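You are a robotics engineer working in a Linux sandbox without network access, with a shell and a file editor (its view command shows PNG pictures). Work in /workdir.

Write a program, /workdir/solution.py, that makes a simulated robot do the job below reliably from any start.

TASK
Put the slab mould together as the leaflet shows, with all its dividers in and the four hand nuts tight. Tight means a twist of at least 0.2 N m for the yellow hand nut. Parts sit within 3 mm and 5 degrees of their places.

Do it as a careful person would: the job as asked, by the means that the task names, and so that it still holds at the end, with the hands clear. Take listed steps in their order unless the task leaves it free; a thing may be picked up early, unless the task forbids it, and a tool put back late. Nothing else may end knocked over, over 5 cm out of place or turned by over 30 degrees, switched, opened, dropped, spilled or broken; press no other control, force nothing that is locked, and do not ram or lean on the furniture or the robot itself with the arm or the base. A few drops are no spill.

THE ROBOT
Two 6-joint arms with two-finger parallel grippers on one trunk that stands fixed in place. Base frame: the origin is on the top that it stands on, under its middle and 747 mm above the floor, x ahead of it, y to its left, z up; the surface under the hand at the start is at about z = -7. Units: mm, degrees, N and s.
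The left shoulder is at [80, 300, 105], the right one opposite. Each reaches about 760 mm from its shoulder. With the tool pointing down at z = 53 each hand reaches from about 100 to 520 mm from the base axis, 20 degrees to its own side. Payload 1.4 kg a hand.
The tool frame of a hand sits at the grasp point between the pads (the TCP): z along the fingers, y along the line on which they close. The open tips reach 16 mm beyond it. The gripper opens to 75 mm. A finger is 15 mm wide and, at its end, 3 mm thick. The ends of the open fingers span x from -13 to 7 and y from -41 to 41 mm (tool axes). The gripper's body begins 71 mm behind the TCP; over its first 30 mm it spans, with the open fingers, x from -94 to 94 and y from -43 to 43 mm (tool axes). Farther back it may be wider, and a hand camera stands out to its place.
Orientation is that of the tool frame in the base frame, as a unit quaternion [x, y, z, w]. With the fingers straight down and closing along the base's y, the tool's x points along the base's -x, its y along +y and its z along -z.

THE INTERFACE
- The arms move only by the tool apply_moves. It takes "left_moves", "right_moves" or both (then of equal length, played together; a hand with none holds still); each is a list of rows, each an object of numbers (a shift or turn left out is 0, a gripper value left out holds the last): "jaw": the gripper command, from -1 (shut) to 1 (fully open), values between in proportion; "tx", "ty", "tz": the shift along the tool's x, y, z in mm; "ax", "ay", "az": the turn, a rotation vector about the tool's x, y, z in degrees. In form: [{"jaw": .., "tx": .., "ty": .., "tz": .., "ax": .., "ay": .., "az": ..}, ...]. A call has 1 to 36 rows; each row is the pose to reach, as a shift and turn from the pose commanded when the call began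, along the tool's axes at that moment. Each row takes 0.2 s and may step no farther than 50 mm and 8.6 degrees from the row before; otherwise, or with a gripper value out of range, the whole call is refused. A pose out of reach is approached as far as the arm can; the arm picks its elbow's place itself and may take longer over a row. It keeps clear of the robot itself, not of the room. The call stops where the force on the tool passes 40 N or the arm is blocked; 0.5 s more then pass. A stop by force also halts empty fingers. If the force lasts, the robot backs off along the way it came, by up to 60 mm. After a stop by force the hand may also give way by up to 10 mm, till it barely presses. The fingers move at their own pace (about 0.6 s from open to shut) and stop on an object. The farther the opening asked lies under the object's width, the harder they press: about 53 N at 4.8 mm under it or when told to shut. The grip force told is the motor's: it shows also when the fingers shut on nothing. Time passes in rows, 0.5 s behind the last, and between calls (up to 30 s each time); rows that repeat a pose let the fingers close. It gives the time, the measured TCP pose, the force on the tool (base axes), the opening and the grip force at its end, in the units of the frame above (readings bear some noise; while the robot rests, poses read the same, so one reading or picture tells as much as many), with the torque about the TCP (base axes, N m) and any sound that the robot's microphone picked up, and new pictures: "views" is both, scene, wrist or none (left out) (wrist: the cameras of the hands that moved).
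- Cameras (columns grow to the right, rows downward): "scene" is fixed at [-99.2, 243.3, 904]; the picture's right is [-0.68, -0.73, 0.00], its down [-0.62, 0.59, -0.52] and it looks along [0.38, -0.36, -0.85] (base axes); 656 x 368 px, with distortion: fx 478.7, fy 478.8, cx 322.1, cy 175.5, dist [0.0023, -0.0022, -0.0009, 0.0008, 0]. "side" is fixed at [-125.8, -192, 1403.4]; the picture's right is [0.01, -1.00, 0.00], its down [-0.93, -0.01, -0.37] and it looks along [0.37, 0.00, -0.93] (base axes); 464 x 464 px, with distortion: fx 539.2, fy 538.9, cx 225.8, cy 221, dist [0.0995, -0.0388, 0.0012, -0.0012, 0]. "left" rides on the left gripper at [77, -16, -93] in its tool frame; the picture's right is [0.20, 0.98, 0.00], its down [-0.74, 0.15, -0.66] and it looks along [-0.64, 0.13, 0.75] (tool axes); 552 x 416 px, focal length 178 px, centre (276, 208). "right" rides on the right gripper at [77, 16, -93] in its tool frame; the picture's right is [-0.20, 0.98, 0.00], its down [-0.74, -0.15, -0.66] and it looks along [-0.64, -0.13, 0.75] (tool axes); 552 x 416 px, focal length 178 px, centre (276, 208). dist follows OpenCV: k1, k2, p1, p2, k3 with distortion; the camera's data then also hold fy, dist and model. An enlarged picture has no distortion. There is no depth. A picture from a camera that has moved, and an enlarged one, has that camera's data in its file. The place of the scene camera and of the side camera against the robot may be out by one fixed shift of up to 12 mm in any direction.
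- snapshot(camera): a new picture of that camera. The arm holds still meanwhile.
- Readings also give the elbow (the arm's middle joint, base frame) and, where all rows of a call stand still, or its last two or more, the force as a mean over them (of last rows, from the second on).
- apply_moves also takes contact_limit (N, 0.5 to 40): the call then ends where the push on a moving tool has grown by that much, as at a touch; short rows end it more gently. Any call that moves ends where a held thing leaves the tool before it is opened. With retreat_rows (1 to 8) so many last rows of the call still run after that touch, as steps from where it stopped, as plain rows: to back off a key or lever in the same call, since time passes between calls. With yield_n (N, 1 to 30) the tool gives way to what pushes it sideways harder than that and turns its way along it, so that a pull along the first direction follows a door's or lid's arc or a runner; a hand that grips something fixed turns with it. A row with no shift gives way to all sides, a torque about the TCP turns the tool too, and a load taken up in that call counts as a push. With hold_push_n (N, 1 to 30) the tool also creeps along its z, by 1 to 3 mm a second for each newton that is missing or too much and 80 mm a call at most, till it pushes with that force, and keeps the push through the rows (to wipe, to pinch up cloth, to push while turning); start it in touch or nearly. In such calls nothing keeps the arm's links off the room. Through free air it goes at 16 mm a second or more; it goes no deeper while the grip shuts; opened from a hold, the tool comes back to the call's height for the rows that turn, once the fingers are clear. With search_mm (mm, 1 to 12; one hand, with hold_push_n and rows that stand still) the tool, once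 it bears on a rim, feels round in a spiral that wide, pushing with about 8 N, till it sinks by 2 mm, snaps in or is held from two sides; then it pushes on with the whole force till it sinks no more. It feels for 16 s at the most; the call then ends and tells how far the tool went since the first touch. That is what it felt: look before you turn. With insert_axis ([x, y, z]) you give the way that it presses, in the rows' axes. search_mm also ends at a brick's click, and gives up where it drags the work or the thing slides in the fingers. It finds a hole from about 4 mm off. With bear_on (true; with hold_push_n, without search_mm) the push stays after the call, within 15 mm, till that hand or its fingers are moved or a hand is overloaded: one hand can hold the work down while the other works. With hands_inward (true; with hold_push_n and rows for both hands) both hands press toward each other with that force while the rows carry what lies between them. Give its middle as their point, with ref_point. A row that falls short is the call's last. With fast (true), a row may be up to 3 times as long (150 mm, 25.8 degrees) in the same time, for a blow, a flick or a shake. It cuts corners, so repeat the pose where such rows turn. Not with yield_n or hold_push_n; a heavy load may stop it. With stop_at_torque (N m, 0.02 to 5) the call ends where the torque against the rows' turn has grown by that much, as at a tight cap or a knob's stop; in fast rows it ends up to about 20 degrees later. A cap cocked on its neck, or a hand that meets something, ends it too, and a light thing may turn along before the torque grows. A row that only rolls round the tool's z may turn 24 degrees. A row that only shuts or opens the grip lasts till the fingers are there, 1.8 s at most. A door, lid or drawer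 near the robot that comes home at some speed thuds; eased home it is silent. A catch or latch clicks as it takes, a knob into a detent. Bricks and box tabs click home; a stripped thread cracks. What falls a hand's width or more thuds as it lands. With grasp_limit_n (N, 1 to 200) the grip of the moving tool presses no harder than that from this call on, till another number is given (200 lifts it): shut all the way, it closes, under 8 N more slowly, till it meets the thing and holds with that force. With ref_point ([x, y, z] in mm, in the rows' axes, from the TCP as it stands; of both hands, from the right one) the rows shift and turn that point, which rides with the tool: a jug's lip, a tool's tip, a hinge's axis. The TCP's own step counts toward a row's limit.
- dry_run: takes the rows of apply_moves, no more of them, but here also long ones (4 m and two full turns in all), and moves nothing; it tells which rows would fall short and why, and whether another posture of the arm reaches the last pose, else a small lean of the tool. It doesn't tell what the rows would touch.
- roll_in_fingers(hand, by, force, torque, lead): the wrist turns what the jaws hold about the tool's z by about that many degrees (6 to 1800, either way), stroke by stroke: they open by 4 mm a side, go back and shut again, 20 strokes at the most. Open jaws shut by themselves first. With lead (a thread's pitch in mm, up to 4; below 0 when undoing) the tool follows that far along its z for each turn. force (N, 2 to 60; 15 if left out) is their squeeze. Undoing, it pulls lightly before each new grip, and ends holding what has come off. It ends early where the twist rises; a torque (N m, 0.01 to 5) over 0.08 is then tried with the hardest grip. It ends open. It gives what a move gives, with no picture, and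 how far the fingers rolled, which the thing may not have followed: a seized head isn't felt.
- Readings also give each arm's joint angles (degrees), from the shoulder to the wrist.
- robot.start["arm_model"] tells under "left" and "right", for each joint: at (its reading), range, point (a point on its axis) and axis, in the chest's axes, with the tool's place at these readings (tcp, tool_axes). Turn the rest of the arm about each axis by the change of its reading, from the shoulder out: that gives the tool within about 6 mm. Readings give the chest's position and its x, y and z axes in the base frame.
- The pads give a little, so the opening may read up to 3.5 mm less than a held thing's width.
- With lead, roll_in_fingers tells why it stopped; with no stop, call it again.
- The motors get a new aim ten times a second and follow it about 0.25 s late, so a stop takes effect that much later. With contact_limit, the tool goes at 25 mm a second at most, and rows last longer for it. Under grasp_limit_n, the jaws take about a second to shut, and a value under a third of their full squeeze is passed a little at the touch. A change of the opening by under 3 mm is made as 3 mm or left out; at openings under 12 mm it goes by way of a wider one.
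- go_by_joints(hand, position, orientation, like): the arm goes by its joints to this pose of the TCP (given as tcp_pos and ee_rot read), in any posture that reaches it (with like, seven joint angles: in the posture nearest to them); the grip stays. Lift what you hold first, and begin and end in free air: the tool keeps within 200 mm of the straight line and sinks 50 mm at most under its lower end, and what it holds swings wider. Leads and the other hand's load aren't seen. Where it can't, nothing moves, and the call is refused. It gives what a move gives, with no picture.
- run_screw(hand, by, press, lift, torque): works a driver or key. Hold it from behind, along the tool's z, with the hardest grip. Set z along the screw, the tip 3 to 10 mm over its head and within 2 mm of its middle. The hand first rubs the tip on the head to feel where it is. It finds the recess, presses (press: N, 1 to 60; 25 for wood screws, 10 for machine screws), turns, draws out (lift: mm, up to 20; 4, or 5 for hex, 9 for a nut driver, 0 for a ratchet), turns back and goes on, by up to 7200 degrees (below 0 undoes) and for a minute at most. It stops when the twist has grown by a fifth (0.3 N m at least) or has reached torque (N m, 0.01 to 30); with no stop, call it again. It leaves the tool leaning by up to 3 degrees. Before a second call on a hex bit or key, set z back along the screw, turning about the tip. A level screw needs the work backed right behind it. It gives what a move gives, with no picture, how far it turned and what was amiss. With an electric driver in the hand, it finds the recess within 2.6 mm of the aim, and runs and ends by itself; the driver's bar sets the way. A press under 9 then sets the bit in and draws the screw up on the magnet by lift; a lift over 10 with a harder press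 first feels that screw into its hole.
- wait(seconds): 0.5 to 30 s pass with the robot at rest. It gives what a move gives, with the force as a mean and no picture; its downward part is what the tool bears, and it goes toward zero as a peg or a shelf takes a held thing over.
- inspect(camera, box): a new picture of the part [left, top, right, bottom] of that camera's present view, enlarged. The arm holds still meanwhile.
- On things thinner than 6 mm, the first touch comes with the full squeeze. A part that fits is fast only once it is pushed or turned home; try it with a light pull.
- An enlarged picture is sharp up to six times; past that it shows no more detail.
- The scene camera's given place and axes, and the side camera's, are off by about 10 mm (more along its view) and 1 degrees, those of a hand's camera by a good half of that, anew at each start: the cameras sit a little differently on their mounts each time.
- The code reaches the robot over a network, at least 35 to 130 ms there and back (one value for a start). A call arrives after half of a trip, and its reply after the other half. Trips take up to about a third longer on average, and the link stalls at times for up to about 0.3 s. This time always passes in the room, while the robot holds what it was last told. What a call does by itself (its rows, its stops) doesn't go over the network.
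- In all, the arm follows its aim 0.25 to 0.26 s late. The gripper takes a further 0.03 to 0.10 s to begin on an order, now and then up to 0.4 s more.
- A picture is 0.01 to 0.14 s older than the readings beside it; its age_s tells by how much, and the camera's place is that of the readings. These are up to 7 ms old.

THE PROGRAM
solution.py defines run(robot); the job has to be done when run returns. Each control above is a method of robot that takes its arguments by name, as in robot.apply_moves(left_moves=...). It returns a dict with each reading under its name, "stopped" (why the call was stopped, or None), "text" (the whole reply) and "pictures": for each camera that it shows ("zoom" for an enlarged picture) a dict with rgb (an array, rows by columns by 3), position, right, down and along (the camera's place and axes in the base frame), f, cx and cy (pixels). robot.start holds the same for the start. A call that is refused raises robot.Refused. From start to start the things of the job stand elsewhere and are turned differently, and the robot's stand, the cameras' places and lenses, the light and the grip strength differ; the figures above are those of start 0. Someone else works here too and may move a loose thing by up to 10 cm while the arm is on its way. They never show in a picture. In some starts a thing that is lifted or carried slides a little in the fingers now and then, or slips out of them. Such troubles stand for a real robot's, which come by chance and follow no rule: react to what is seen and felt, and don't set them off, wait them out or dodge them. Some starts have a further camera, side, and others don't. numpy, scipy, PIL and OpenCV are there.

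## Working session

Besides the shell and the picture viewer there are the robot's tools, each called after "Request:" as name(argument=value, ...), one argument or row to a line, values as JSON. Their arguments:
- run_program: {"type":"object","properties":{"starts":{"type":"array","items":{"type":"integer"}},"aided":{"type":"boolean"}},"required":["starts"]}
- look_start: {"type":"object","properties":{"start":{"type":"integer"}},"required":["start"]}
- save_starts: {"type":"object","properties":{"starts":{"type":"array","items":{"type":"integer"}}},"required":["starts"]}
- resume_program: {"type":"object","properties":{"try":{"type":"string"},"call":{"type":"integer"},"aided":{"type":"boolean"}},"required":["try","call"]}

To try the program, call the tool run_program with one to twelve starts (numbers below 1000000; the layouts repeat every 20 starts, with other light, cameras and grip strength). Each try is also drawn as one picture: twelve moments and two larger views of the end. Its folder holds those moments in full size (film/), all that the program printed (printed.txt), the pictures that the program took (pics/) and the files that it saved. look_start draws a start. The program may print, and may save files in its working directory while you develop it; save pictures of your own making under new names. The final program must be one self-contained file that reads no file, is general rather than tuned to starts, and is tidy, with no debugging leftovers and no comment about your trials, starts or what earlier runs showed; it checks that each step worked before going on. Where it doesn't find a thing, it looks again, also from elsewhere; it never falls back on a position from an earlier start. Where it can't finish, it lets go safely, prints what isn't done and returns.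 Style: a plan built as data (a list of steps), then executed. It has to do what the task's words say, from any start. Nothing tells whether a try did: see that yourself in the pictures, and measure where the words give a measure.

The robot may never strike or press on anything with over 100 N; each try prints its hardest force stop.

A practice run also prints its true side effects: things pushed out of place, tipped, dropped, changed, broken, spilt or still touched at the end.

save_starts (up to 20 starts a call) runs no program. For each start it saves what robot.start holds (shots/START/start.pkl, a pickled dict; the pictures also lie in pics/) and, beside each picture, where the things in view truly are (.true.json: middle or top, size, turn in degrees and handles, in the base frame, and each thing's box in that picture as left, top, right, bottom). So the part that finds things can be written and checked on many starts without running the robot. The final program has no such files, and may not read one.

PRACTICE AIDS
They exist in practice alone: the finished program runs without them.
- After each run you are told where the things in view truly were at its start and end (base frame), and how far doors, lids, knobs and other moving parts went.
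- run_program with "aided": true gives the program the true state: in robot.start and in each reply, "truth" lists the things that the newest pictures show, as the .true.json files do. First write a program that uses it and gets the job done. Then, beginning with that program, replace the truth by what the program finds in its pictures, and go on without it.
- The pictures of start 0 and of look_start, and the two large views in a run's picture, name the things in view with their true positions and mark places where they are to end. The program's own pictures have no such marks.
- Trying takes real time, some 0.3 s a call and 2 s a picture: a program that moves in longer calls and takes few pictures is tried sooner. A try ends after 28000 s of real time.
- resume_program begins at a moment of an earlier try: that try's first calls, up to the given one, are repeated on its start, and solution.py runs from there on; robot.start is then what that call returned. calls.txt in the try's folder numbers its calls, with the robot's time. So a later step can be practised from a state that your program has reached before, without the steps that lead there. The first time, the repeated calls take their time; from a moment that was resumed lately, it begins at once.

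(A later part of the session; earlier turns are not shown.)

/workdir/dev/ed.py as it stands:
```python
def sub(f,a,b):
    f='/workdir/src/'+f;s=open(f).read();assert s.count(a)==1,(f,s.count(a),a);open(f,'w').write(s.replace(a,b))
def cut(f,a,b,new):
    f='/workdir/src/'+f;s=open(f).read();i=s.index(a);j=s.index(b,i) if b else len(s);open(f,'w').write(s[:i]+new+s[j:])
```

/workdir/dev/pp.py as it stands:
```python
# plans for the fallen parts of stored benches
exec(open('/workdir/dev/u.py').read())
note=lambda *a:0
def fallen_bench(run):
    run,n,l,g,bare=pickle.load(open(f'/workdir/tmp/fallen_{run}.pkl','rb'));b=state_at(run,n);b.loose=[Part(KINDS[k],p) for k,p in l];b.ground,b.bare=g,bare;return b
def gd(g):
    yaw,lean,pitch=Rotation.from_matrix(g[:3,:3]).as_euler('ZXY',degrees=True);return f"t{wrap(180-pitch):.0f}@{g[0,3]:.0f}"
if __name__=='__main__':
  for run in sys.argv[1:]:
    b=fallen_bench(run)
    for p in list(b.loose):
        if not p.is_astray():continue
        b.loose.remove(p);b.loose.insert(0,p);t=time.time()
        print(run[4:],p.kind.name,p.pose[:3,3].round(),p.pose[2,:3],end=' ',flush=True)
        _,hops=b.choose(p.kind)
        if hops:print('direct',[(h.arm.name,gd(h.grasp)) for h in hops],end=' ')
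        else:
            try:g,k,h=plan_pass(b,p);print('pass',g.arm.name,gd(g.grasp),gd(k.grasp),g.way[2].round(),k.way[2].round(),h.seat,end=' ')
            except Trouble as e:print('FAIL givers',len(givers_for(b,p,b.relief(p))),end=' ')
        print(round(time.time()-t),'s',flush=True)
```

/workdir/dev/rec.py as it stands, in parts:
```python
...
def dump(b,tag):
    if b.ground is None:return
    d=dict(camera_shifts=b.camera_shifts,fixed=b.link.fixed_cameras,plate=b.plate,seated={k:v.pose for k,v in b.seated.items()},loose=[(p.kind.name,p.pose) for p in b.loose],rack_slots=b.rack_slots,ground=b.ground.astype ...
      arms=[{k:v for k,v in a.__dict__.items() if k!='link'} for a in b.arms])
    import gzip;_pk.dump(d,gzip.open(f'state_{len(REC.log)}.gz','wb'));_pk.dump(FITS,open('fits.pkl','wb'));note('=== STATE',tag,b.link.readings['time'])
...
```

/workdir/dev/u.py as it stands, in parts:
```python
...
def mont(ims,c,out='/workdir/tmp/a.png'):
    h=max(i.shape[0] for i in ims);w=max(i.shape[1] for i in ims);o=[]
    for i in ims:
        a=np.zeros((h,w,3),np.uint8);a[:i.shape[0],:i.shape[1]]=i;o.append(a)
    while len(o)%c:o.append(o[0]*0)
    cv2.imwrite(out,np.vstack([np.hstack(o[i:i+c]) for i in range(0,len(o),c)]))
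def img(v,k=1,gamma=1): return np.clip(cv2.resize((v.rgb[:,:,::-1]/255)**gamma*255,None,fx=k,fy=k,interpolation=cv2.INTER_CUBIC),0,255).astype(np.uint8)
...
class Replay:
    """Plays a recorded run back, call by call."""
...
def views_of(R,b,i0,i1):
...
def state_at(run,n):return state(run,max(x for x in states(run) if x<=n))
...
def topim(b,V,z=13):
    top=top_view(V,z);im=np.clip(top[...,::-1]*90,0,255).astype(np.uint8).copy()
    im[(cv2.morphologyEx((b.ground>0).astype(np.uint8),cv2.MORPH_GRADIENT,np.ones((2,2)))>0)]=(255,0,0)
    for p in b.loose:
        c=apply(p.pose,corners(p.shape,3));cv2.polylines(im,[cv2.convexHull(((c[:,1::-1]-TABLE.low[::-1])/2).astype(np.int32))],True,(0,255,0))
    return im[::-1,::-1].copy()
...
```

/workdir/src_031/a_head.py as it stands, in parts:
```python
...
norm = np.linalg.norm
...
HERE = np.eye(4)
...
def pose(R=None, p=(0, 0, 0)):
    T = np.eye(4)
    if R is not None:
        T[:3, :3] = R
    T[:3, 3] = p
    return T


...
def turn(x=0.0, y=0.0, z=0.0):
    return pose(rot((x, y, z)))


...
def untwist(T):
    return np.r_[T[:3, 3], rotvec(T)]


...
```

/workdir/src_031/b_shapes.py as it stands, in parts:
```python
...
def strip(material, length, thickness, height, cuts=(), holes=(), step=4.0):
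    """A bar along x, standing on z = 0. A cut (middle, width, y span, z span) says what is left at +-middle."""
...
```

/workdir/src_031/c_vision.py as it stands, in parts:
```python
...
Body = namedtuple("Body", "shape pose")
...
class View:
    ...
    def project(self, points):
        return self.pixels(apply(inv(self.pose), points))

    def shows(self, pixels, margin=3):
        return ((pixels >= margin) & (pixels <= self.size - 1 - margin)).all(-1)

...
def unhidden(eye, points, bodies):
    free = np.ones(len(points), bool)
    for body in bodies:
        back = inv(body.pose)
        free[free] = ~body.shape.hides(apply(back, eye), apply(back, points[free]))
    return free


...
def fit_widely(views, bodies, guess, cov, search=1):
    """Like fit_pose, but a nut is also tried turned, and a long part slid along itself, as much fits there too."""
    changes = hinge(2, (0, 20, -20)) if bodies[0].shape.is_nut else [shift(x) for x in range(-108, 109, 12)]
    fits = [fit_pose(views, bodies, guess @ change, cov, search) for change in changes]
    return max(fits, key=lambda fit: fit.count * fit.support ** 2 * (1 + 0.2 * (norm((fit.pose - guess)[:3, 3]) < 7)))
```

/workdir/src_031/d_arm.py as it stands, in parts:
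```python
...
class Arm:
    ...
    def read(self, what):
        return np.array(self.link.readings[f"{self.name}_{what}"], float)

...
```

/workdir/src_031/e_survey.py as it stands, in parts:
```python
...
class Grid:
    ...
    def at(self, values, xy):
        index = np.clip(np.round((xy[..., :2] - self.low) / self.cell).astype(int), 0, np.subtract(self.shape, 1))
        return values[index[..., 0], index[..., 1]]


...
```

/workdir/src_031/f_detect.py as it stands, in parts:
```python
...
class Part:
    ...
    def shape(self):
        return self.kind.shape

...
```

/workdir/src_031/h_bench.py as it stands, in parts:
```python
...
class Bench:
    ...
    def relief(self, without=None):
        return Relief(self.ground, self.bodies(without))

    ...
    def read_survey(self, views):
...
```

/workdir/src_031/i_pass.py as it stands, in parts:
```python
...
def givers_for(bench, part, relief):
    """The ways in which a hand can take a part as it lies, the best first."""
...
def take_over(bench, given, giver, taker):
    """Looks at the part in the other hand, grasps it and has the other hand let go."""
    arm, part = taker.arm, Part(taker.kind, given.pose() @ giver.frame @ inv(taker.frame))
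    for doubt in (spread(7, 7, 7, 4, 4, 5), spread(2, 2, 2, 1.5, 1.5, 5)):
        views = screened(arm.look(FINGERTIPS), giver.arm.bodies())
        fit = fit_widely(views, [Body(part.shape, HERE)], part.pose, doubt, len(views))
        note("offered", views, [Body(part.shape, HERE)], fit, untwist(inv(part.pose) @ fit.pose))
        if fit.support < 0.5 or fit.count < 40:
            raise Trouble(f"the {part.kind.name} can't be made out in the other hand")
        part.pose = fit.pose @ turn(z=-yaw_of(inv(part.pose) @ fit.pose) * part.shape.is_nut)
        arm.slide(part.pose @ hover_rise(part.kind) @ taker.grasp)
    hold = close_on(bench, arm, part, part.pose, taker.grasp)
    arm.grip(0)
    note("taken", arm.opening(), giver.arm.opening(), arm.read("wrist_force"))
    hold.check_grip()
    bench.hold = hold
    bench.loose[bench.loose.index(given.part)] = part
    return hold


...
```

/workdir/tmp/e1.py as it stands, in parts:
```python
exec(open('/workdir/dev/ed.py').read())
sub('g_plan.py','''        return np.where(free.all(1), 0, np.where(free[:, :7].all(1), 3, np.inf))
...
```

Request:
run_program(
  starts=[102,103,111,105,100,104,106,107],
)

```text
start 102: the program ran to its end; ended at 2139 s after 1941 calls; force stops 0; side effects: none; picture: runs/031_start102/film.png
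truly, at the start (base frame, mm): long mould wall middle [332.0, -410.0, 29.0], turned 2.0 degrees; short mould wall middle [329.0, -326.0, 29.0], turned 2.0 degrees; long mould wall middle [331.0, -368.0, 29.0], turned 2.0 degrees; short mould wall middle [327.0, -284.0, 29.0], turned 2.0 degrees; long divider middle [311.0, 335.0, 25.0], turned 36.0 degrees; long divider middle [330.0, 309.0, 25.0], turned 36.0 degrees; short divider middle [348.0, 283.0, 25.0], turned 36.0 degrees; short divider middle [367.0, 257.0, 25.0], turned 36.0 degrees; short divider middle [386.0, 231.0, 25.0], turned 36.0 degrees; short divider middle [404.0, 205.0, 25.0], turned 36.0 degrees; clamp bar middle [373.0, -621.0, 3.0], turned 175.0 degrees; clamp bar middle [385.0, -496.0, 3.0], turned -4.0 degrees; yellow hand nut middle [643.0, 308.0, 3.0], turned 31.0 degrees; yellow hand nut middle [571.0, 209.0, 3.0], turned -161.0 degrees; yellow hand nut middle [508.0, 339.0, 3.0], turned -26.0 degrees; yellow hand nut middle [159.0, 466.0, 3.0], turned 87.0 degrees
truly, at the end (base frame, mm): long mould wall middle [384.0, -65.0, 33.0], turned 89.0 degrees; short mould wall middle [295.0, -179.0, 33.0], turned -1.0 degrees; long mould wall middle [210.0, -61.0, 33.0], turned -91.0 degrees; short mould wall middle [300.0, 52.0, 33.0], turned 179.0 degrees; long divider middle [271.0, -63.0, 37.0], turned -91.0 degrees; long divider middle [325.0, -64.0, 37.0], turned -91.0 degrees; short divider middle [297.0, -129.0, 37.0], turned 179.0 degrees; short divider middle [298.0, -41.0, 37.0], turned -1.0 degrees; short divider middle [297.0, -85.0, 37.0], turned 179.0 degrees; short divider middle [299.0, 3.0, 37.0], turned -1.0 degrees; clamp bar middle [211.0, -62.0, 63.0], turned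 -91.0 degrees; clamp bar middle [383.0, -65.0, 63.0], turned 89.0 degrees; yellow hand nut middle [381.0, -204.0, 81.0], turned -143.0 degrees; yellow hand nut middle [208.0, -201.0, 81.0], turned 87.0 degrees; yellow hand nut middle [214.0, 77.0, 81.0], turned 97.0 degrees; yellow hand nut middle [387.0, 74.0, 81.0], turned 95.0 degrees
put in long wall 1: the right hand lost what it held
put in short wall 1: the right hand lost what it held
put in long divider 2: dropped on purpose
put in short divider 2: dropped on purpose
put in clamp bar 1: dropped on purpose
put in hand nut 4: dropped on purpose
real s 2579 cpu 275 calls 1941

start 103: the program ran to its end; ended at 804 s after 640 calls; force stops 0; side effects: none; picture: runs/031_start103/film.png
truly, at the start (base frame, mm): long mould wall middle [338.0, -291.0, 25.0], turned 2.0 degrees; short mould wall middle [457.0, -342.0, 17.0], turned 173.0 degrees; long mould wall middle [336.0, -249.0, 25.0], turned 2.0 degrees; short mould wall middle [333.0, -165.0, 25.0], turned 2.0 degrees; long divider middle [311.0, 451.0, 21.0], turned 5.0 degrees; long divider middle [313.0, 420.0, 21.0], turned 5.0 degrees; short divider middle [316.0, 388.0, 21.0], turned 5.0 degrees; short divider middle [319.0, 356.0, 21.0], turned 5.0 degrees; short divider middle [322.0, 324.0, 21.0], turned 5.0 degrees; short divider middle [324.0, 292.0, 21.0], turned 5.0 degrees; clamp bar middle [390.0, -503.0, -1.0], turned 165.0 degrees; clamp bar middle [367.0, -401.0, -1.0], turned -1.0 degrees; yellow hand nut middle [401.0, 519.0, 0.0], turned -130.0 degrees; yellow hand nut middle [158.0, 514.0, 0.0], turned -147.0 degrees; yellow hand nut middle [611.0, 316.0, 0.0], turned 92.0 degrees; yellow hand nut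 middle [465.0, 517.0, 0.0], turned 111.0 degrees
truly, at the end (base frame, mm): long mould wall middle [208.0, 46.0, 29.0], turned -90.0 degrees; short mould wall middle [457.0, -343.0, 17.0], turned 173.0 degrees; long mould wall middle [381.0, 47.0, 29.0], turned 90.0 degrees; short mould wall middle [321.0, -140.0, 12.0], turned 0.0 degrees; long divider middle [311.0, 451.0, 21.0], turned 5.0 degrees; long divider middle [313.0, 420.0, 21.0], turned 5.0 degrees; short divider middle [316.0, 388.0, 21.0], turned 5.0 degrees; short divider middle [319.0, 356.0, 21.0], turned 5.0 degrees; short divider middle [322.0, 324.0, 21.0], turned 5.0 degrees; short divider middle [324.0, 292.0, 21.0], turned 5.0 degrees; clamp bar middle [390.0, -503.0, -1.0], turned 165.0 degrees; clamp bar middle [367.0, -401.0, -1.0], turned -1.0 degrees; yellow hand nut middle [401.0, 519.0, 0.0], turned -130.0 degrees; yellow hand nut middle [158.0, 514.0, 0.0], turned -147.0 degrees; yellow hand nut middle [611.0, 316.0, 0.0], turned 92.0 degrees; yellow hand nut middle [465.0, 517.0, 0.0], turned 111.0 degrees
put in short wall 1: dropped on purpose
put in short wall 1: the short wall is not between the fingers
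put in short wall 1: no way was found to bring a short wall to its seat
put in short wall 1: no way was found to bring a short wall to its seat
GAVE UP put in short wall 1
real s 774 cpu 141 calls 640

start 111: the program ran to its end; ended at 2088 s after 2076 calls; force stops 0; side effects: none; picture: runs/031_start111/film.png
truly, at the start (base frame, mm): long mould wall middle [317.0, -258.0, 23.0], turned -4.0 degrees; short mould wall middle [323.0, -175.0, 23.0], turned -4.0 degrees; long mould wall middle [320.0, -217.0, 23.0], turned -4.0 degrees; short mould wall middle [326.0, -133.0, 23.0], turned -4.0 degrees; long divider middle [353.0, 446.0, 19.0], turned 3.0 degrees; long divider middle [355.0, 414.0, 19.0], turned 3.0 degrees; short divider middle [357.0, 382.0, 19.0], turned 3.0 degrees; short divider middle [359.0, 350.0, 19.0], turned 3.0 degrees; short divider middle [360.0, 318.0, 19.0], turned 3.0 degrees; short divider middle [362.0, 286.0, 19.0], turned 3.0 degrees; clamp bar middle [346.0, -322.0, -3.0], turned 1.0 degrees; clamp bar middle [212.0, -434.0, -3.0], turned 174.0 degrees; yellow hand nut middle [408.0, 512.0, -3.0], turned -121.0 degrees; yellow hand nut middle [224.0, 308.0, -3.0], turned 23.0 degrees; yellow hand nut middle [546.0, 569.0, -3.0], turned 131.0 degrees; yellow hand nut middle [267.0, 527.0, -3.0], turned 170.0 degrees
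truly, at the end (base frame, mm): long mould wall middle [397.0, 78.0, 27.0], turned 91.0 degrees; short mould wall middle [313.0, -39.0, 27.0], turned 1.0 degrees; long mould wall middle [224.0, 75.0, 27.0], turned -89.0 degrees; short mould wall middle [309.0, 193.0, 27.0], turned -179.0 degrees; long divider middle [337.0, 77.0, 31.0], turned -89.0 degrees; long divider middle [283.0, 76.0, 31.0], turned -89.0 degrees; short divider middle [311.0, 10.0, 31.0], turned 1.0 degrees; short divider middle [310.0, 143.0, 31.0], turned 1.0 degrees; short divider middle [311.0, 55.0, 31.0], turned 1.0 degrees; short divider middle [311.0, 98.0, 31.0], turned 1.0 degrees; clamp bar middle [398.0, 78.0, 57.0], turned 91.0 degrees; clamp bar middle [224.0, 76.0, 57.0], turned -89.0 degrees; yellow hand nut middle [222.0, 214.0, 75.0], turned 70.0 degrees; yellow hand nut middle [226.0, -64.0, 75.0], turned 152.0 degrees; yellow hand nut middle [399.0, -61.0, 75.0], turned -18.0 degrees; yellow hand nut middle [395.0, 217.0, 75.0], turned -101.0 degrees
put in long wall 1: dropped on purpose
put in long divider 2: dropped on purpose
put in short divider 2: dropped on purpose
put in clamp bar 1: dropped on purpose
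put in hand nut 1: dropped on purpose
real s 2825 cpu 251 calls 2076

start 105: the program ran to its end; ended at 2660 s after 2225 calls; force stops 0; side effects: none; picture: runs/031_start105/film.png
truly, at the start (base frame, mm): long mould wall middle [214.0, -613.0, 26.0], turned 5.0 degrees; short mould wall middle [455.0, -349.0, 18.0], turned -76.0 degrees; long mould wall middle [210.0, -571.0, 26.0], turned 5.0 degrees; short mould wall middle [203.0, -488.0, 26.0], turned 5.0 degrees; long divider middle [414.0, 113.0, 21.0], turned -1.0 degrees; long divider middle [414.0, 81.0, 21.0], turned -1.0 degrees; short divider middle [414.0, 49.0, 21.0], turned -1.0 degrees; short divider middle [413.0, 17.0, 21.0], turned -1.0 degrees; short divider middle [413.0, -15.0, 21.0], turned -1.0 degrees; short divider middle [413.0, -47.0, 21.0], turned -1.0 degrees; clamp bar middle [317.0, -677.0, 0.0], turned -1.0 degrees; clamp bar middle [245.0, -746.0, 0.0], turned -173.0 degrees; yellow hand nut middle [183.0, 129.0, 0.0], turned 102.0 degrees; yellow hand nut middle [507.0, 187.0, 0.0], turned 15.0 degrees; yellow hand nut middle [462.0, -132.0, 0.0], turned 87.0 degrees; yellow hand nut middle [572.0, 167.0, 0.0], turned -85.0 degrees
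truly, at the end (base frame, mm): long mould wall middle [216.0, -280.0, 30.0], turned -92.0 degrees; short mould wall middle [298.0, -399.0, 30.0], turned -2.0 degrees; long mould wall middle [389.0, -287.0, 30.0], turned 88.0 degrees; short mould wall middle [308.0, -168.0, 30.0], turned -2.0 degrees; long divider middle [276.0, -282.0, 33.0], turned 88.0 degrees; long divider middle [330.0, -284.0, 33.0], turned 88.0 degrees; short divider middle [300.0, -350.0, 33.0], turned -2.0 degrees; short divider middle [306.0, -217.0, 33.0], turned -3.0 degrees; short divider middle [302.0, -305.0, 33.0], turned -2.0 degrees; short divider middle [304.0, -261.0, 33.0], turned -2.0 degrees; clamp bar middle [389.0, -287.0, 60.0], turned 88.0 degrees; clamp bar middle [217.0, -279.0, 60.0], turned -92.0 degrees; yellow hand nut middle [383.0, -425.0, 78.0], turned -45.0 degrees; yellow hand nut middle [222.0, -140.0, 78.0], turned -105.0 degrees; yellow hand nut middle [468.0, -212.0, 7.0], turned 145.0 degrees; yellow hand nut middle [210.0, -418.0, 78.0], turned -3.0 degrees
put in short wall 1: dropped on purpose
put in long divider 1: dropped on purpose
put in short divider 3: dropped on purpose
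put in clamp bar 1: the right hand lost what it held
put in clamp bar 2: dropped on purpose
put in hand nut 1: dropped on purpose
put in hand nut 4: no loose hand nut is to be seen
put in hand nut 4: the hand nut is not where it was
put in hand nut 4: no loose hand nut is to be seen
put in hand nut 4: the hand nut is not where it was
GAVE UP put in hand nut 4
real s 2931 cpu 303 calls 2225

start 100: the program ran to its end; ended at 703 s after 522 calls; force stops 0; side effects: none; picture: runs/031_start100/film.png
truly, at the start (base frame, mm): long mould wall middle [295.0, -516.0, 29.0], turned -8.0 degrees; short mould wall middle [307.0, -432.0, 29.0], turned -8.0 degrees; long mould wall middle [301.0, -474.0, 29.0], turned -8.0 degrees; short mould wall middle [462.0, -169.0, 21.0], turned -88.0 degrees; long divider middle [352.0, 179.0, 24.0], turned -1.0 degrees; long divider middle [352.0, 147.0, 24.0], turned -1.0 degrees; short divider middle [352.0, 115.0, 24.0], turned -1.0 degrees; short divider middle [351.0, 83.0, 24.0], turned -1.0 degrees; short divider middle [351.0, 51.0, 24.0], turned -1.0 degrees; short divider middle [351.0, 19.0, 24.0], turned -1.0 degrees; clamp bar middle [344.0, -581.0, 3.0], turned -3.0 degrees; clamp bar middle [309.0, -671.0, 3.0], turned 168.0 degrees; yellow hand nut middle [656.0, 122.0, 3.0], turned 48.0 degrees; yellow hand nut middle [534.0, 135.0, 3.0], turned -132.0 degrees; yellow hand nut middle [102.0, 86.0, 3.0], turned 29.0 degrees; yellow hand nut middle [166.0, 179.0, 3.0], turned -8.0 degrees
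truly, at the end (base frame, mm): long mould wall middle [293.0, -524.0, 30.0], turned -11.0 degrees; short mould wall middle [310.0, -438.0, 29.0], turned -10.0 degrees; long mould wall middle [304.0, -494.0, 29.0], turned -11.0 degrees; short mould wall middle [462.0, -169.0, 21.0], turned -88.0 degrees; long divider middle [352.0, 179.0, 24.0], turned -1.0 degrees; long divider middle [352.0, 147.0, 24.0], turned -1.0 degrees; short divider middle [352.0, 115.0, 24.0], turned -1.0 degrees; short divider middle [351.0, 83.0, 24.0], turned -1.0 degrees; short divider middle [351.0, 51.0, 24.0], turned -1.0 degrees; short divider middle [351.0, 19.0, 24.0], turned -1.0 degrees; clamp bar middle [344.0, -581.0, 3.0], turned -3.0 degrees; clamp bar middle [309.0, -671.0, 3.0], turned 168.0 degrees; yellow hand nut middle [656.0, 122.0, 3.0], turned 48.0 degrees; yellow hand nut middle [534.0, 135.0, 3.0], turned -132.0 degrees; yellow hand nut middle [102.0, 86.0, 3.0], turned 29.0 degrees; yellow hand nut middle [166.0, 179.0, 3.0], turned -8.0 degrees
put in long wall 1: dropped on purpose
put in long wall 1: something keeps the fingers from the long wall
put in long wall 1: no way was found to bring a long wall to its seat
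put in long wall 1: the long wall is not between the fingers
GAVE UP put in long wall 1
real s 754 cpu 162 calls 522

start 104: the program ran to its end; ended at 1951 s after 1868 calls; force stops 0; side effects: none; picture: runs/031_start104/film.png
truly, at the start (base frame, mm): long mould wall middle [317.0, -490.0, 18.0], turned -180.0 degrees; short mould wall middle [232.0, -272.0, 26.0], turned 6.0 degrees; long mould wall middle [343.0, -139.0, 18.0], turned 93.0 degrees; short mould wall middle [228.0, -230.0, 26.0], turned 6.0 degrees; long divider middle [233.0, 340.0, 21.0], turned -1.0 degrees; long divider middle [233.0, 308.0, 21.0], turned -1.0 degrees; short divider middle [232.0, 276.0, 21.0], turned -1.0 degrees; short divider middle [232.0, 244.0, 21.0], turned -1.0 degrees; short divider middle [231.0, 212.0, 21.0], turned -1.0 degrees; short divider middle [231.0, 180.0, 21.0], turned -1.0 degrees; clamp bar middle [284.0, -434.0, 0.0], turned 2.0 degrees; clamp bar middle [258.0, -542.0, 0.0], turned 5.0 degrees; yellow hand nut middle [275.0, 421.0, 0.0], turned 164.0 degrees; yellow hand nut middle [161.0, 470.0, 0.0], turned 71.0 degrees; yellow hand nut middle [356.0, 199.0, 0.0], turned -81.0 degrees; yellow hand nut middle [333.0, 387.0, 0.0], turned -86.0 degrees
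truly, at the end (base frame, mm): long mould wall middle [102.0, -26.0, 30.0], turned -88.0 degrees; short mould wall middle [193.0, -139.0, 30.0], turned 2.0 degrees; long mould wall middle [275.0, -20.0, 30.0], turned 92.0 degrees; short mould wall middle [185.0, 93.0, 30.0], turned -178.0 degrees; long divider middle [216.0, -22.0, 33.0], turned -88.0 degrees; long divider middle [162.0, -24.0, 33.0], turned -88.0 degrees; short divider middle [187.0, 44.0, 33.0], turned 2.0 degrees; short divider middle [188.0, -1.0, 33.0], turned 2.0 degrees; short divider middle [190.0, -89.0, 33.0], turned 2.0 degrees; short divider middle [189.0, -45.0, 33.0], turned 2.0 degrees; clamp bar middle [102.0, -27.0, 60.0], turned 92.0 degrees; clamp bar middle [275.0, -20.0, 60.0], turned 92.0 degrees; yellow hand nut middle [98.0, 113.0, 77.0], turned -103.0 degrees; yellow hand nut middle [279.0, -159.0, 78.0], turned -143.0 degrees; yellow hand nut middle [106.0, -165.0, 78.0], turned 172.0 degrees; yellow hand nut middle [271.0, 119.0, 77.0], turned 177.0 degrees
put in short wall 1: dropped on purpose
put in short wall 2: no loose short wall is to be seen
put in long divider 2: dropped on purpose
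put in short divider 1: dropped on purpose
put in clamp bar 1: dropped on purpose
put in hand nut 2: dropped on purpose
real s 2390 cpu 263 calls 1868

start 106: the program ran to its end; ended at 2096 s after 1907 calls; force stops 0; side effects: none; picture: runs/031_start106/film.png
truly, at the start (base frame, mm): long mould wall middle [367.0, -356.0, 30.0], turned -10.0 degrees; short mould wall middle [487.0, -41.0, 22.0], turned -88.0 degrees; long mould wall middle [374.0, -315.0, 30.0], turned -10.0 degrees; short mould wall middle [388.0, -232.0, 30.0], turned -10.0 degrees; long divider middle [428.0, 394.0, 26.0], turned -17.0 degrees; long divider middle [419.0, 364.0, 26.0], turned -17.0 degrees; short divider middle [409.0, 333.0, 26.0], turned -17.0 degrees; short divider middle [400.0, 302.0, 26.0], turned -17.0 degrees; short divider middle [391.0, 272.0, 26.0], turned -17.0 degrees; short divider middle [382.0, 241.0, 26.0], turned -17.0 degrees; clamp bar middle [359.0, -422.0, 4.0], turned -6.0 degrees; clamp bar middle [346.0, -556.0, 4.0], turned 17.0 degrees; yellow hand nut middle [229.0, 323.0, 5.0], turned -174.0 degrees; yellow hand nut middle [649.0, 290.0, 5.0], turned -77.0 degrees; yellow hand nut middle [513.0, 535.0, 5.0], turned -123.0 degrees; yellow hand nut middle [509.0, 149.0, 5.0], turned -175.0 degrees
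truly, at the end (base frame, mm): 
put in long wall 1: dropped on purpose
put in long divider 2: dropped on purpose
put in short divider 4: dropped on purpose
put in clamp bar 2: dropped on purpose
put in hand nut 4: dropped on purpose
put in hand nut 4: no way was found to bring a hand nut to its seat
put in hand nut 4: no way was found to bring a hand nut to its seat
put in hand nut 4: no way was found to bring a hand nut to its seat
GAVE UP put in hand nut 4
real s 2312 cpu 244 calls 1907

start 107: the program ran to its end; ended at 1345 s after 1148 calls; force stops 0; side effects: none; picture: runs/031_start107/film.png
truly, at the start (base frame, mm): long mould wall middle [370.0, -309.0, 24.0], turned 6.0 degrees; short mould wall middle [361.0, -226.0, 24.0], turned 6.0 degrees; long mould wall middle [248.0, -521.0, 16.0], turned 151.0 degrees; short mould wall middle [356.0, -184.0, 24.0], turned 6.0 degrees; long divider middle [346.0, 396.0, 20.0], turned -4.0 degrees; long divider middle [344.0, 364.0, 20.0], turned -4.0 degrees; short divider middle [342.0, 333.0, 20.0], turned -4.0 degrees; short divider middle [340.0, 301.0, 20.0], turned -4.0 degrees; short divider middle [338.0, 269.0, 20.0], turned -4.0 degrees; short divider middle [336.0, 237.0, 20.0], turned -4.0 degrees; clamp bar middle [311.0, -374.0, -2.0], turned -3.0 degrees; clamp bar middle [322.0, -417.0, -2.0], turned -2.0 degrees; yellow hand nut middle [460.0, 282.0, -1.0], turned -54.0 degrees; yellow hand nut middle [187.0, 340.0, -1.0], turned 103.0 degrees; yellow hand nut middle [271.0, 471.0, -1.0], turned 139.0 degrees; yellow hand nut middle [378.0, 451.0, -1.0], turned -139.0 degrees
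truly, at the end (base frame, mm): long mould wall middle [368.0, 30.0, 28.0], turned 88.0 degrees; short mould wall middle [278.0, -83.0, 28.0], turned -2.0 degrees; long mould wall middle [195.0, 35.0, 28.0], turned -92.0 degrees; short mould wall middle [285.0, 148.0, 28.0], turned 178.0 degrees; long divider middle [309.0, 32.0, 32.0], turned -92.0 degrees; long divider middle [255.0, 33.0, 32.0], turned -92.0 degrees; short divider middle [342.0, 332.0, 20.0], turned -4.0 degrees; short divider middle [340.0, 300.0, 20.0], turned -4.0 degrees; short divider middle [359.0, 199.0, 8.0], turned -2.0 degrees; short divider middle [336.0, 236.0, 20.0], turned -4.0 degrees; clamp bar middle [311.0, -374.0, -2.0], turned -3.0 degrees; clamp bar middle [322.0, -417.0, -2.0], turned -2.0 degrees; yellow hand nut middle [187.0, 340.0, -1.0], turned 103.0 degrees; yellow hand nut middle [271.0, 471.0, -1.0], turned 139.0 degrees; yellow hand nut middle [378.0, 451.0, -1.0], turned -139.0 degrees; divider rack middle [341.0, 316.0, 3.0], turned -94.0 degrees
put in long wall 2: dropped on purpose
put in long divider 2: dropped on purpose
put in short divider 1: dropped on purpose
put in short divider 1: no way was found to bring a short divider to its seat
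put in short divider 1: no way was found to bring a short divider to its seat
put in short divider 1: no way was found to bring a short divider to its seat
GAVE UP put in short divider 1
real s 1368 cpu 208 calls 1148
```

```bash
cd /workdir; cp -r src src_031; for s in 103 100 107; do echo "== $s"; awk '/dropped/{n=NR} {a[NR]=$0} END{for(i=n-1;i<=NR;i++)print a[i]}' runs/031_start$s/notes.txt | grep -v "^[0-9]* mould\|in seat\|mould at" | cut -c1-200 | head -24; done
```

```text
== 103
362 ! dropped short wall [ 323.7  -120.56   98.09]
362 ! TROUBLE 438.3 dropped on purpose
448 ! twice short wall 0.99 0.99 [-0.24 -0.22  0.    0.    0.    0.08]
448 ! fallen short wall 0.94 [ 332.66 -134.97   16.42] [0.01 0.89 0.45]
448 hop short wall pass left [-60.     0.    19.15  23.49  -0.   178.46] [  0.     0.    43.11   0.   -30.     0.  ] [ 78.62 -14.4  121.09  17.61  91.63 -86.72] [ 30.4  -22.06 114.6   45.03  61.87  25
452 part sup 0.94 n 261 sd [0.06 0.06 0.14 0.3  0.14 0.06] [-1.12 -0.5  -0.55 -0.08  0.17 -0.02]
457 gripped 0.0 [ 0.42  0.    0.31 -0.    0.16 -0.  ]
457 ! TROUBLE 568.4 the short wall is not between the fingers
550 ! twice short wall 0.96 0.96 [-0.02  0.04  0.    0.    0.    0.  ]
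550 ! fallen short wall 0.98 [ 332.96 -136.62    5.66] [0.   0.84 0.54]
550 ! TROUBLE 661.4 no way was found to bring a short wall to its seat
638 ! twice short wall 0.97 0.97 [0.02 0.01 0.   0.   0.   0.02]
638 ! fallen short wall 0.99 [ 333.72 -136.53    5.52] [0.   0.84 0.55]
638 ! TROUBLE 772.0 no way was found to bring a short wall to its seat
== 100
204 ! dropped long wall [ 325.41 -450.15   97.75]
204 ! TROUBLE 257.7 dropped on purpose
293 ! twice long wall 0.61 0.68 [-0.49  1.84  2.78  2.73  0.6  -0.01]
293 ! fallen long wall 0.91 [ 304.31 -477.88   24.97] [-0.01  0.91  0.4 ]
293 hop long wall pass right [90.    0.   18.42  0.   -7.    0.  ] [  0.     0.    41.92  10.99  -0.   179.66] [ 79.   -22.87 120.8   49.86  93.98 -94.86] [ 40.45 -14.   114.3   33.24  58.19  34.61] N
297 part sup 1.00 n 294 sd [0.07 0.08 0.25 0.32 0.14 0.06] [ 2.09  1.25 -1.12 -0.21 -0.18 -0.06]
304 ! TROUBLE 391.2 something keeps the fingers from the long wall
393 ! fallen long wall 0.77 [ 308.81 -480.32   21.29] [-0.   -0.93  0.37]
393 ! fallen long wall 0.87 [ 294.14 -531.08    6.92] [-0.    0.13  0.99]
393 ! TROUBLE 478.0 no way was found to bring a long wall to its seat
480 ! fallen long wall 0.89 [ 305.32 -480.31   24.54] [-0.01  0.92  0.4 ]
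480 ! fallen long wall 0.14 [32.39  6.11 -9.62] [ 0.06 -0.21  0.98]
480 hop long wall pass right [90.   0.  17.5  0.  -0.   0. ] [  0.     0.    41.92  10.99  -0.   179.66] [ 84.05 -22.1  122.28  47.48 104.16 -90.96] [ 40.45 -14.   114.3   33.24  58.19  34.61] None
484 part sup 0.96 n 303 sd [0.06 0.08 0.25 0.32 0.14 0.06] [ 1.12  1.36 -0.02 -0.45 -0.31 -0.06]
489 gripped 47.6 [-0.5  -0.   -0.45 -0.    0.42 -0.  ]
496 offered sup 0.78 n 135 sd [0.61 0.31 1.18 0.29 0.44 0.14] [89.04 -2.52 -1.02  0.68 -0.75  0.31]
500 offered sup 0.68 n 116 sd [1.54 0.5  1.94 0.6  0.94 0.06] [-95.05  11.24  -0.25  -4.26   0.7    0.08]
505 taken 0.0 47.6 [-0.1  1.2  1.1]
510 ! TROUBLE 675.4 the long wall is not between the fingers
515 set down [-1.98 -1.43  1.69 -0.16  0.32  0.34]
== 107
882 ! dropped short divider [307.62 170.66  96.9 ]
882 ! TROUBLE 1008.0 dropped on purpose
968 ! twice short divider 0.92 0.93 [-0.04 -0.02  0.    0.    0.    0.06]
968 ! twice short divider 0.89 0.89 [-0.1  -0.03  0.    0.    0.   -0.05]
968 ! twice short divider 0.85 0.85 [-0.06 -0.    0.    0.    0.   -0.03]
968 ! fallen short divider 0.86 [352.2  230.56   1.46] [-0.   -0.68  0.74]
968 ! TROUBLE 1090.2 no way was found to bring a short divider to its seat
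1055 ! twice short divider 0.91 0.91 [0.01 0.2  0.   0.   0.   0.2 ]
1055 ! twice short divider 0.88 0.88 [0.17 0.29 0.   0.   0.   0.03]
1055 ! twice short divider 0.81 0.82 [-0.03  0.26  0.    0.    0.    0.14]
1055 ! fallen short divider 0.86 [353.09 230.63  -0.05] [-0.   -0.68  0.74]
1055 ! TROUBLE 1200.1 no way was found to bring a short divider to its seat
1146 ! twice short divider 0.88 0.88 [ 0.   -0.    0.    0.    0.    0.06]
1146 ! twice short divider 0.89 0.89 [ 0.09  0.04  0.    0.    0.   -0.04]
1146 ! twice short divider 0.84 0.84 [-0.19 -0.23  0.    0.    0.    0.  ]
1146 ! fallen short divider 0.87 [352.79 230.63   1.22] [-0.   -0.68  0.73]
1146 ! TROUBLE 1313.5 no way was found to bring a short divider to its seat
```

```bash
cd /workdir && for s in 105 106; do echo "== $s"; awk '/dropped/{n=NR} {a[NR]=$0} END{for(i=n-1;i<=NR;i++)print a[i]}' runs/031_start$s/notes.txt | grep "!\|hop\| part " | grep -v "in seat\|mould at\|turned" | cut -c1-170 | tail -22; done; echo == 104;  grep "!\|hop" runs/031_start104/notes.txt | head -16 | cut -c1-170; cat dev/ff.py
```

```text
== 105
1718 ! fallen hand nut 0.49 [ 473.89 -230.37    8.17] [ 0.12 -0.2   0.97]
1718 hop hand nut right [-2.04  0.   18.42  0.   -7.    0.  ] 3 [ 392.38 -439.38   72.  ]
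1722 part sup 0.99 n 206 sd [0.32 0.11 0.4  0.36 0.33 0.48] [-0.13 -0.11  1.82  0.13 -0.22 -0.02]
1774 hop hand nut left [ -3.73   0.    19.52   0.   -22.     0.  ] 0 [ 229.54 -155.52   72.  ]
1780 part sup 0.96 n 200 sd [0.36 0.09 0.31 0.32 0.28 0.48] [ 0.8   0.05  0.7   0.15 -0.2   0.2 ]
1843 hop hand nut left [ -3.73   0.    19.52   0.   -22.     0.  ] None [230. -50.   0.]
1847 part sup 0.97 n 201 sd [0.37 0.09 0.29 0.31 0.27 0.49] [ 2.36 -0.16  1.62  0.07 -0.38  0.36]
1860 hop hand nut right [  1.02  -1.77  18.42   7.33  -4.23 119.82] 2 [ 219.54 -433.62   72.  ]
1865 part sup 0.99 n 206 sd [0.14 0.29 0.38 0.33 0.35 0.48] [-3.43 -1.31  1.16  0.23  0.18 -0.03]
1950 ! TROUBLE 2329.7 no loose hand nut is to be seen
2039 ! fallen hand nut 0.52 [ 473.44 -229.94    8.84] [ 0.13 -0.16  0.98]
2039 hop hand nut right [ -0.6    1.04  17.5   -0.    -0.   -60.  ] 1 [ 402.13 -161.46   72.  ]
2043 part sup 0.23 n 47 sd [0.28 0.5  0.89 0.41 0.41 1.02] [-1.31 -0.53  0.44 -0.04 -0.02 -0.34]
2043 part sup 0.23 n 48 sd [0.24 0.5  0.84 0.42 0.41 1.34] [-0.98 -0.01  0.95 -0.03 -0.03  1.84]
2043 ! TROUBLE 2442.6 the hand nut is not where it was
2131 ! fallen hand nut 0.48 [ 472.16 -230.61   10.29] [ 0.1  -0.26  0.96]
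2131 ! TROUBLE 2536.1 no loose hand nut is to be seen
2216 ! fallen hand nut 0.56 [ 470.95 -231.93   12.68] [ 0.02 -0.49  0.87]
2216 hop hand nut right [ -1.49  -2.57  19.15   7.85 -13.6   59.64] 1 [ 402.2  -162.04   72.  ]
2221 part sup 0.34 n 70 sd [0.42 0.52 0.63 0.39 0.38 0.83] [-0.25 -2.5   0.78  0.09 -0.18 -0.36]
2221 part sup 0.36 n 74 sd [0.37 0.54 0.62 0.39 0.38 0.94] [-0.15 -2.07  0.66  0.09 -0.12 -4.35]
2221 ! TROUBLE 2650.7 the hand nut is not where it was
== 106
1635 ! dropped hand nut [584.31 149.62 116.68]
1635 ! TROUBLE 1801.2 dropped on purpose
1724 ! twice hand nut 0.78 0.88 [  0.18  -0.13  13.   179.99  -2.31  -0.  ]
1724 ! TROUBLE 1890.9 no way was found to bring a hand nut to its seat
1815 ! twice hand nut 0.77 0.82 [  1.92  -0.85  13.   179.95   4.18   0.  ]
1815 ! TROUBLE 1987.5 no way was found to bring a hand nut to its seat
1905 ! twice hand nut 0.79 0.84 [  0.13  -0.12  13.   179.99   1.58   0.  ]
1905 ! TROUBLE 2083.8 no way was found to bring a hand nut to its seat
== 104
192 ! mould at 0.95 0.81 [-0.05 -0.17 -0.18 -0.21  0.1  -0.03]
192 hop long wall right [ 0.    0.   41.92  0.   -7.    0.  ] 0 [272.77 -27.45  12.  ]
261 hop long wall right [  0.     0.    41.92  10.99  -0.   179.66] 1 [ 99.64 -33.56  12.  ]
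342 hop short wall right [ 0.  0. 41.  0. -0.  0.] 1 [ 189.95 -146.34   12.  ]
354 ! dropped short wall [ 213.41 -190.8    99.03]
354 ! TROUBLE 390.0 dropped on purpose
442 ! mould at 0.86 0.84 [ 0.19 -0.57  0.28  0.17 -0.09  0.1 ]
442 ! in seat short wall 0 0.32 304 [ 2.79 -1.16 28.35  0.64 -0.31  0.12]
442 ! in seat short wall 1 0.27 286 [-2.53  5.91 29.9   2.94 -0.11 -0.02]
442 ! fallen short wall 0.94 [ 225.75 -233.95   56.4 ] [-0.  0.  1.]
442 ! fallen short wall 0.06 [  12.93 -196.49   24.13] [-0.86 -0.17  0.49]
442 hop short wall right [  0.     0.    43.02   0.   -22.     0.  ] 1 [ 190.72 -146.12   12.  ]
510 ! TROUBLE 560.1 no loose short wall is to be seen
600 ! mould at 0.88 0.79 [ 0.45 -0.72 -0.21 -0.26 -0.19  0.05]
600 ! in seat short wall 0 0.32 310 [ 2.81 -1.   28.46 -0.71 -0.13 -0.01]
600 ! twice short wall 0.95 0.96 [0.13 0.56 0.   0.   0.   0.16]
exec(open('/workdir/dev/u.py').read())
def prepared(run,n):
    if n in states(run):b,V=survey_at(run,n)
    else:
        b=state_at(run,n);V=views_of(Replay(run),b,n-100,n)[-40:];b.loose=[];b.read_survey(V)
    top=top_view(V,4.);allowed=(b.ground<=RACK_TOP)&~beyond_sides(top,b.plate)
    lf=find_leaflet(screened(V,b.bodies()),top,b.plate);x,y,_=np.moveaxis(apply(inv(lf),TABLE.points(0)),-1,0);allowed&=~((x>-2)&(abs(y)<LEAFLET_HALF+2))
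    return b,V,allowed
def crop(v,p,txt):
    px=v.project(apply(p.pose,corners(p.shape,12)));lo=np.clip(px.min(0),0,v.size-20).astype(int);hi=np.clip(px.max(0),lo+20,v.size).astype(int);k=min(300/(hi-lo).max(),6)
    im=draw(v,[Body(p.shape,HERE)],p.pose,k=k)[int(lo[1]*k):int(hi[1]*k),int(lo[0]*k):int(hi[0]*k)].copy();cv2.putText(im,txt,(3,14),0,.45,(0,255,255),1);return im
if __name__=='__main__':
  ims=[]
  for a in sys.argv[3:]:
    run,n=(a.split(':')+[0])[:2];n=int(n) or states(run)[-1];b,V,allowed=prepared(run,n)
    for kind in KINDS.values():
        if sys.argv[2] not in kind.name+' all'*(kind.shape is not NUT):continue
        for p in b.loose:
            if p.kind is kind and 'div' not in kind.name:print(a,'standing',kind.name,p.pose[:3,3].round())
        for _ in range(len(b.free_seats(kind))-sum(p.kind is kind for p in b.loose)):
            t=time.time();print(a,kind.name);p=find_fallen(V,kind,allowed,b.bodies());print('   t',round(time.time()-t))
            if p:ims+=[crop(v,p,a[9:]+' '+kind.name) for v in best_views(screened(V,b.bodies()),p,1)];b.loose.append(p)
  mont(ims,6,sys.argv[1])
```

```bash
cd /workdir && cat > dev/at.py <<'EOF'
# shows the survey views nearest to a point: at.py RUN:N:x,y,z:radius ...
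exec(open('/workdir/dev/u.py').read())
ims=[]
for a in sys.argv[1:]:
    run,n,p,r=a.split(':');n=int(n);p=np.array(eval(p),float);r=float(r);b=state_at(run,n);V=views_of(Replay(run),b,n-100,n)[-40:]
    sc=[v.f/norm(v.pose[:3,3]-p)*v.shows(v.project(p),40)*unhidden(v.pose[:3,3],p[None],v.screens)[0] for v in V];seen=[]
    for i in np.argsort(sc)[::-1]:
        if i//2 in seen or len(seen)==4:continue
        seen.append(i//2);v=V[i];c=v.project(p);h=r*v.f/norm(v.pose[:3,3]-p);M=np.array([[150/h,0,150-c[0]*150/h],[0,150/h,110-c[1]*150/h]])
        im=cv2.warpAffine(img(v,1,.8),M,(300,220),flags=cv2.INTER_CUBIC);cv2.putText(im,a[9:17],(3,14),0,.5,(0,255,255));ims.append(im)
mont(ims,4)
EOF
python3 dev/at.py 031_start103:448:332,-150,25:110 031_start103:550:332,-150,20:110 031_start100:293:304,-490,35:170 031_start107:968:352,215,15:110 031_start105:2039:473,-230,15:45
```

```text
(no output)
```

View /workdir/tmp/a.png

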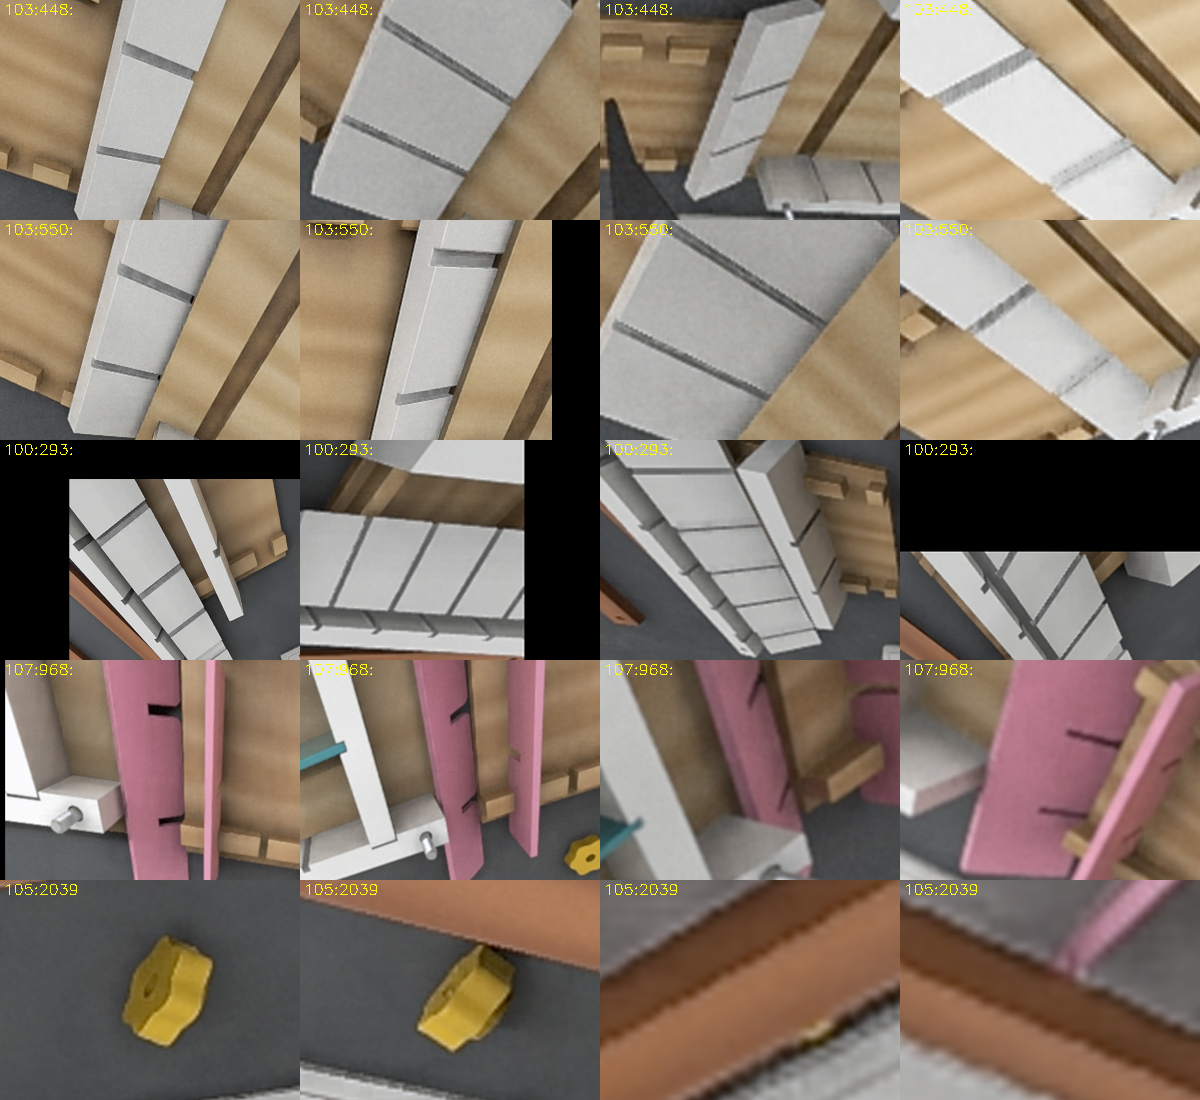

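```bash
cd /workdir && cat > tmp/e.py <<'EOF'
exec(open('/workdir/dev/ed.py').read())
sub('i_pass.py','''        fit = fit_widely(views, [Body(part.shape, HERE)], part.pose, doubt, len(views))''','''        fit = (fit_widely if part.shape.is_nut else fit_pose)(views, [Body(part.shape, HERE)], part.pose, doubt, 2)''')
EOF
python3 tmp/e.py; python3 - <<'EOF'
import glob,re
for f in sorted(glob.glob('/workdir/runs/031_*/notes.txt')):
    hop=''
    for l in open(f):
        if ' hop ' in l:hop=l.split('[')[0]
        if re.match(r'\d+ (held|part|offered) ',l):
            v=[float(x) for x in l.split('[')[-1].strip(']\n').split()]
            if abs(v[0])>7:print(f[18:26],hop,l.split('sd')[0].split('[')[0],v)
        if 'lost what' in l:print(f[18:26],hop,l.strip())
    print(f[18:26],'passes',open(f).read().count(' pass '))
EOF
python3 - <<'EOF'
exec(open('/workdir/dev/u.py').read())
note=lambda *a:0
run,n='031_start106',1724
b=state_at(run,n);V=views_of(Replay(run),b,n-100,n)[-40:];b.loose=[];b.last_gripped='hand nut';b.read_survey(V)
pickle.dump((run,n,[(p.kind.name,p.pose) for p in b.loose],b.ground,b.bare),open(f'tmp/fallen_{run}.pkl','wb'))
p=b.loose[0];print(p.pose,[(g.arm.name,untwist(g.grasp@turn(y=180))) for g in givers_for(b,p,b.relief(p))])
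EOF
```

```text
start100 480 hop long wall pass right  496 offered sup 0.78 n 135  [89.04, -2.52, -1.02, 0.68, -0.75, 0.31]
start100 480 hop long wall pass right  500 offered sup 0.68 n 116  [-95.05, 11.24, -0.25, -4.26, 0.7, 0.08]
start100 passes 2
start102 196 hop long wall right  237 ! TROUBLE 293.0 the right hand lost what it held
start102 414 hop short wall right  424 ! TROUBLE 529.7 the right hand lost what it held
start102 passes 1
start103 passes 1
start104 passes 0
start105 1279 hop clamp bar right  1290 ! TROUBLE 1519.5 the right hand lost what it held
start105 passes 2
start106 290 hop long wall pass right  306 offered sup 0.67 n 178  [-14.29, -0.99, 12.41, 0.48, 3.24, 0.38]
start106 290 hop long wall pass right  331 held 0.88  [13.09, -0.41, -10.58, -0.45, -1.48, -0.21]
start106 290 hop long wall pass right  342 held 0.8  [12.96, -0.66, -11.13, -0.12, -1.36, -0.14]
start106 290 hop long wall pass right  352 held 0.86  [13.11, -0.2, -10.44, -0.37, -1.34, -0.13]
start106 290 hop long wall pass right  368 held 0.69  [13.5, -0.43, -11.21, 0.08, -1.18, -0.06]
start106 756 hop long divider pass left  772 offered sup 0.87 n 261  [21.46, -5.67, -12.14, -5.83, 0.57, 0.14]
start106 756 hop long divider pass left  776 offered sup 0.78 n 277  [35.66, -3.76, -1.63, -4.09, 0.22, -0.04]
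start106 756 hop long divider pass left  797 held 0.69  [-56.53, -0.06, 9.37, 0.07, 0.56, 0.05]
start106 756 hop long divider pass left  808 held 0.67  [-57.01, -0.13, 10.86, 0.02, -0.67, -0.1]
start106 756 hop long divider pass left  818 held 0.68  [-56.7, -0.18, 11.51, -0.1, -1.06, 0.09]
start106 756 hop long divider pass left  831 held 0.69  [-55.91, -0.28, 10.27, 0.01, -1.27, 0.09]
start106 passes 2
start107 passes 1
start111 792 hop long divider pass left  808 offered sup 0.80 n 117  [59.94, -4.49, -6.35, -6.33, -2.44, 0.24]
start111 792 hop long divider pass left  813 offered sup 0.82 n 111  [-57.77, 2.45, 2.6, 5.0, 0.01, 0.31]
start111 passes 2
[[  0.84   0.54   0.   500.04]
 [  0.54  -0.84  -0.   236.13]
 [  0.     0.    -1.    13.  ]
 [  0.     0.     0.     1.  ]] []
```

```bash
cd /workdir && sed -i 's/spread(7, 7, 7, 4, 4, 5)/spread(4, 4, 4, 4, 4, 5)/' src/i_pass.py && python3 - <<'EOF'
__name__='x'
exec(open('/workdir/dev/pp.py').read())
run,n='031_start106',1724
b=fallen_bench(run);V=views_of(Replay(run),b,n-100,n)[-40:]
im=topim(b,V);cv2.imwrite('tmp/a.png',cv2.resize(im[:,150:650],None,fx=2,fy=2))
EOF
sed -n '/^def find_racks/,/^def beyond/p' src/f_detect.py
```

```text
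def find_racks(top, plate, parts):
    """The cells taken up by the wooden racks."""
    wood = (coloured(top, "wood") & (top.max(2) > 0.9)).astype(np.uint8)
    TABLE.paint(wood, apply(plate, corners(PLATE, 8)), 0)
    for part in parts:
        if part.pose[2, 3] == 0:
            TABLE.paint(wood, apply(part.pose, corners(part.shape, 8)), 0)
    wood = cv2.morphologyEx(wood, cv2.MORPH_OPEN, disc(6))
    for part in parts:
        if part.pose[2, 3] == RACK_FLOOR and part.shape is not LONG_WALL:
            TABLE.paint(wood, apply(part.pose, list(itertools.product((-70, 70), (-20, 20), [0]))), 1)
    labels, count = ndimage.label(cv2.morphologyEx(wood, cv2.MORPH_CLOSE, disc(60)))
    racks = np.zeros(TABLE.shape, np.uint8)
    for label in range(1, count + 1):
        if (labels == label).sum() > 1000:
            TABLE.paint(racks, cv2.boxPoints(cv2.minAreaRect(TABLE.xy[labels == label].astype(np.float32))), 1)
    for part in parts:
        if part.pose[2, 3] == RACK_FLOOR:
            TABLE.paint(racks, apply(part.pose, list(itertools.product((-70, 70), (-22, 22), [0]))), 1)
    return racks
```

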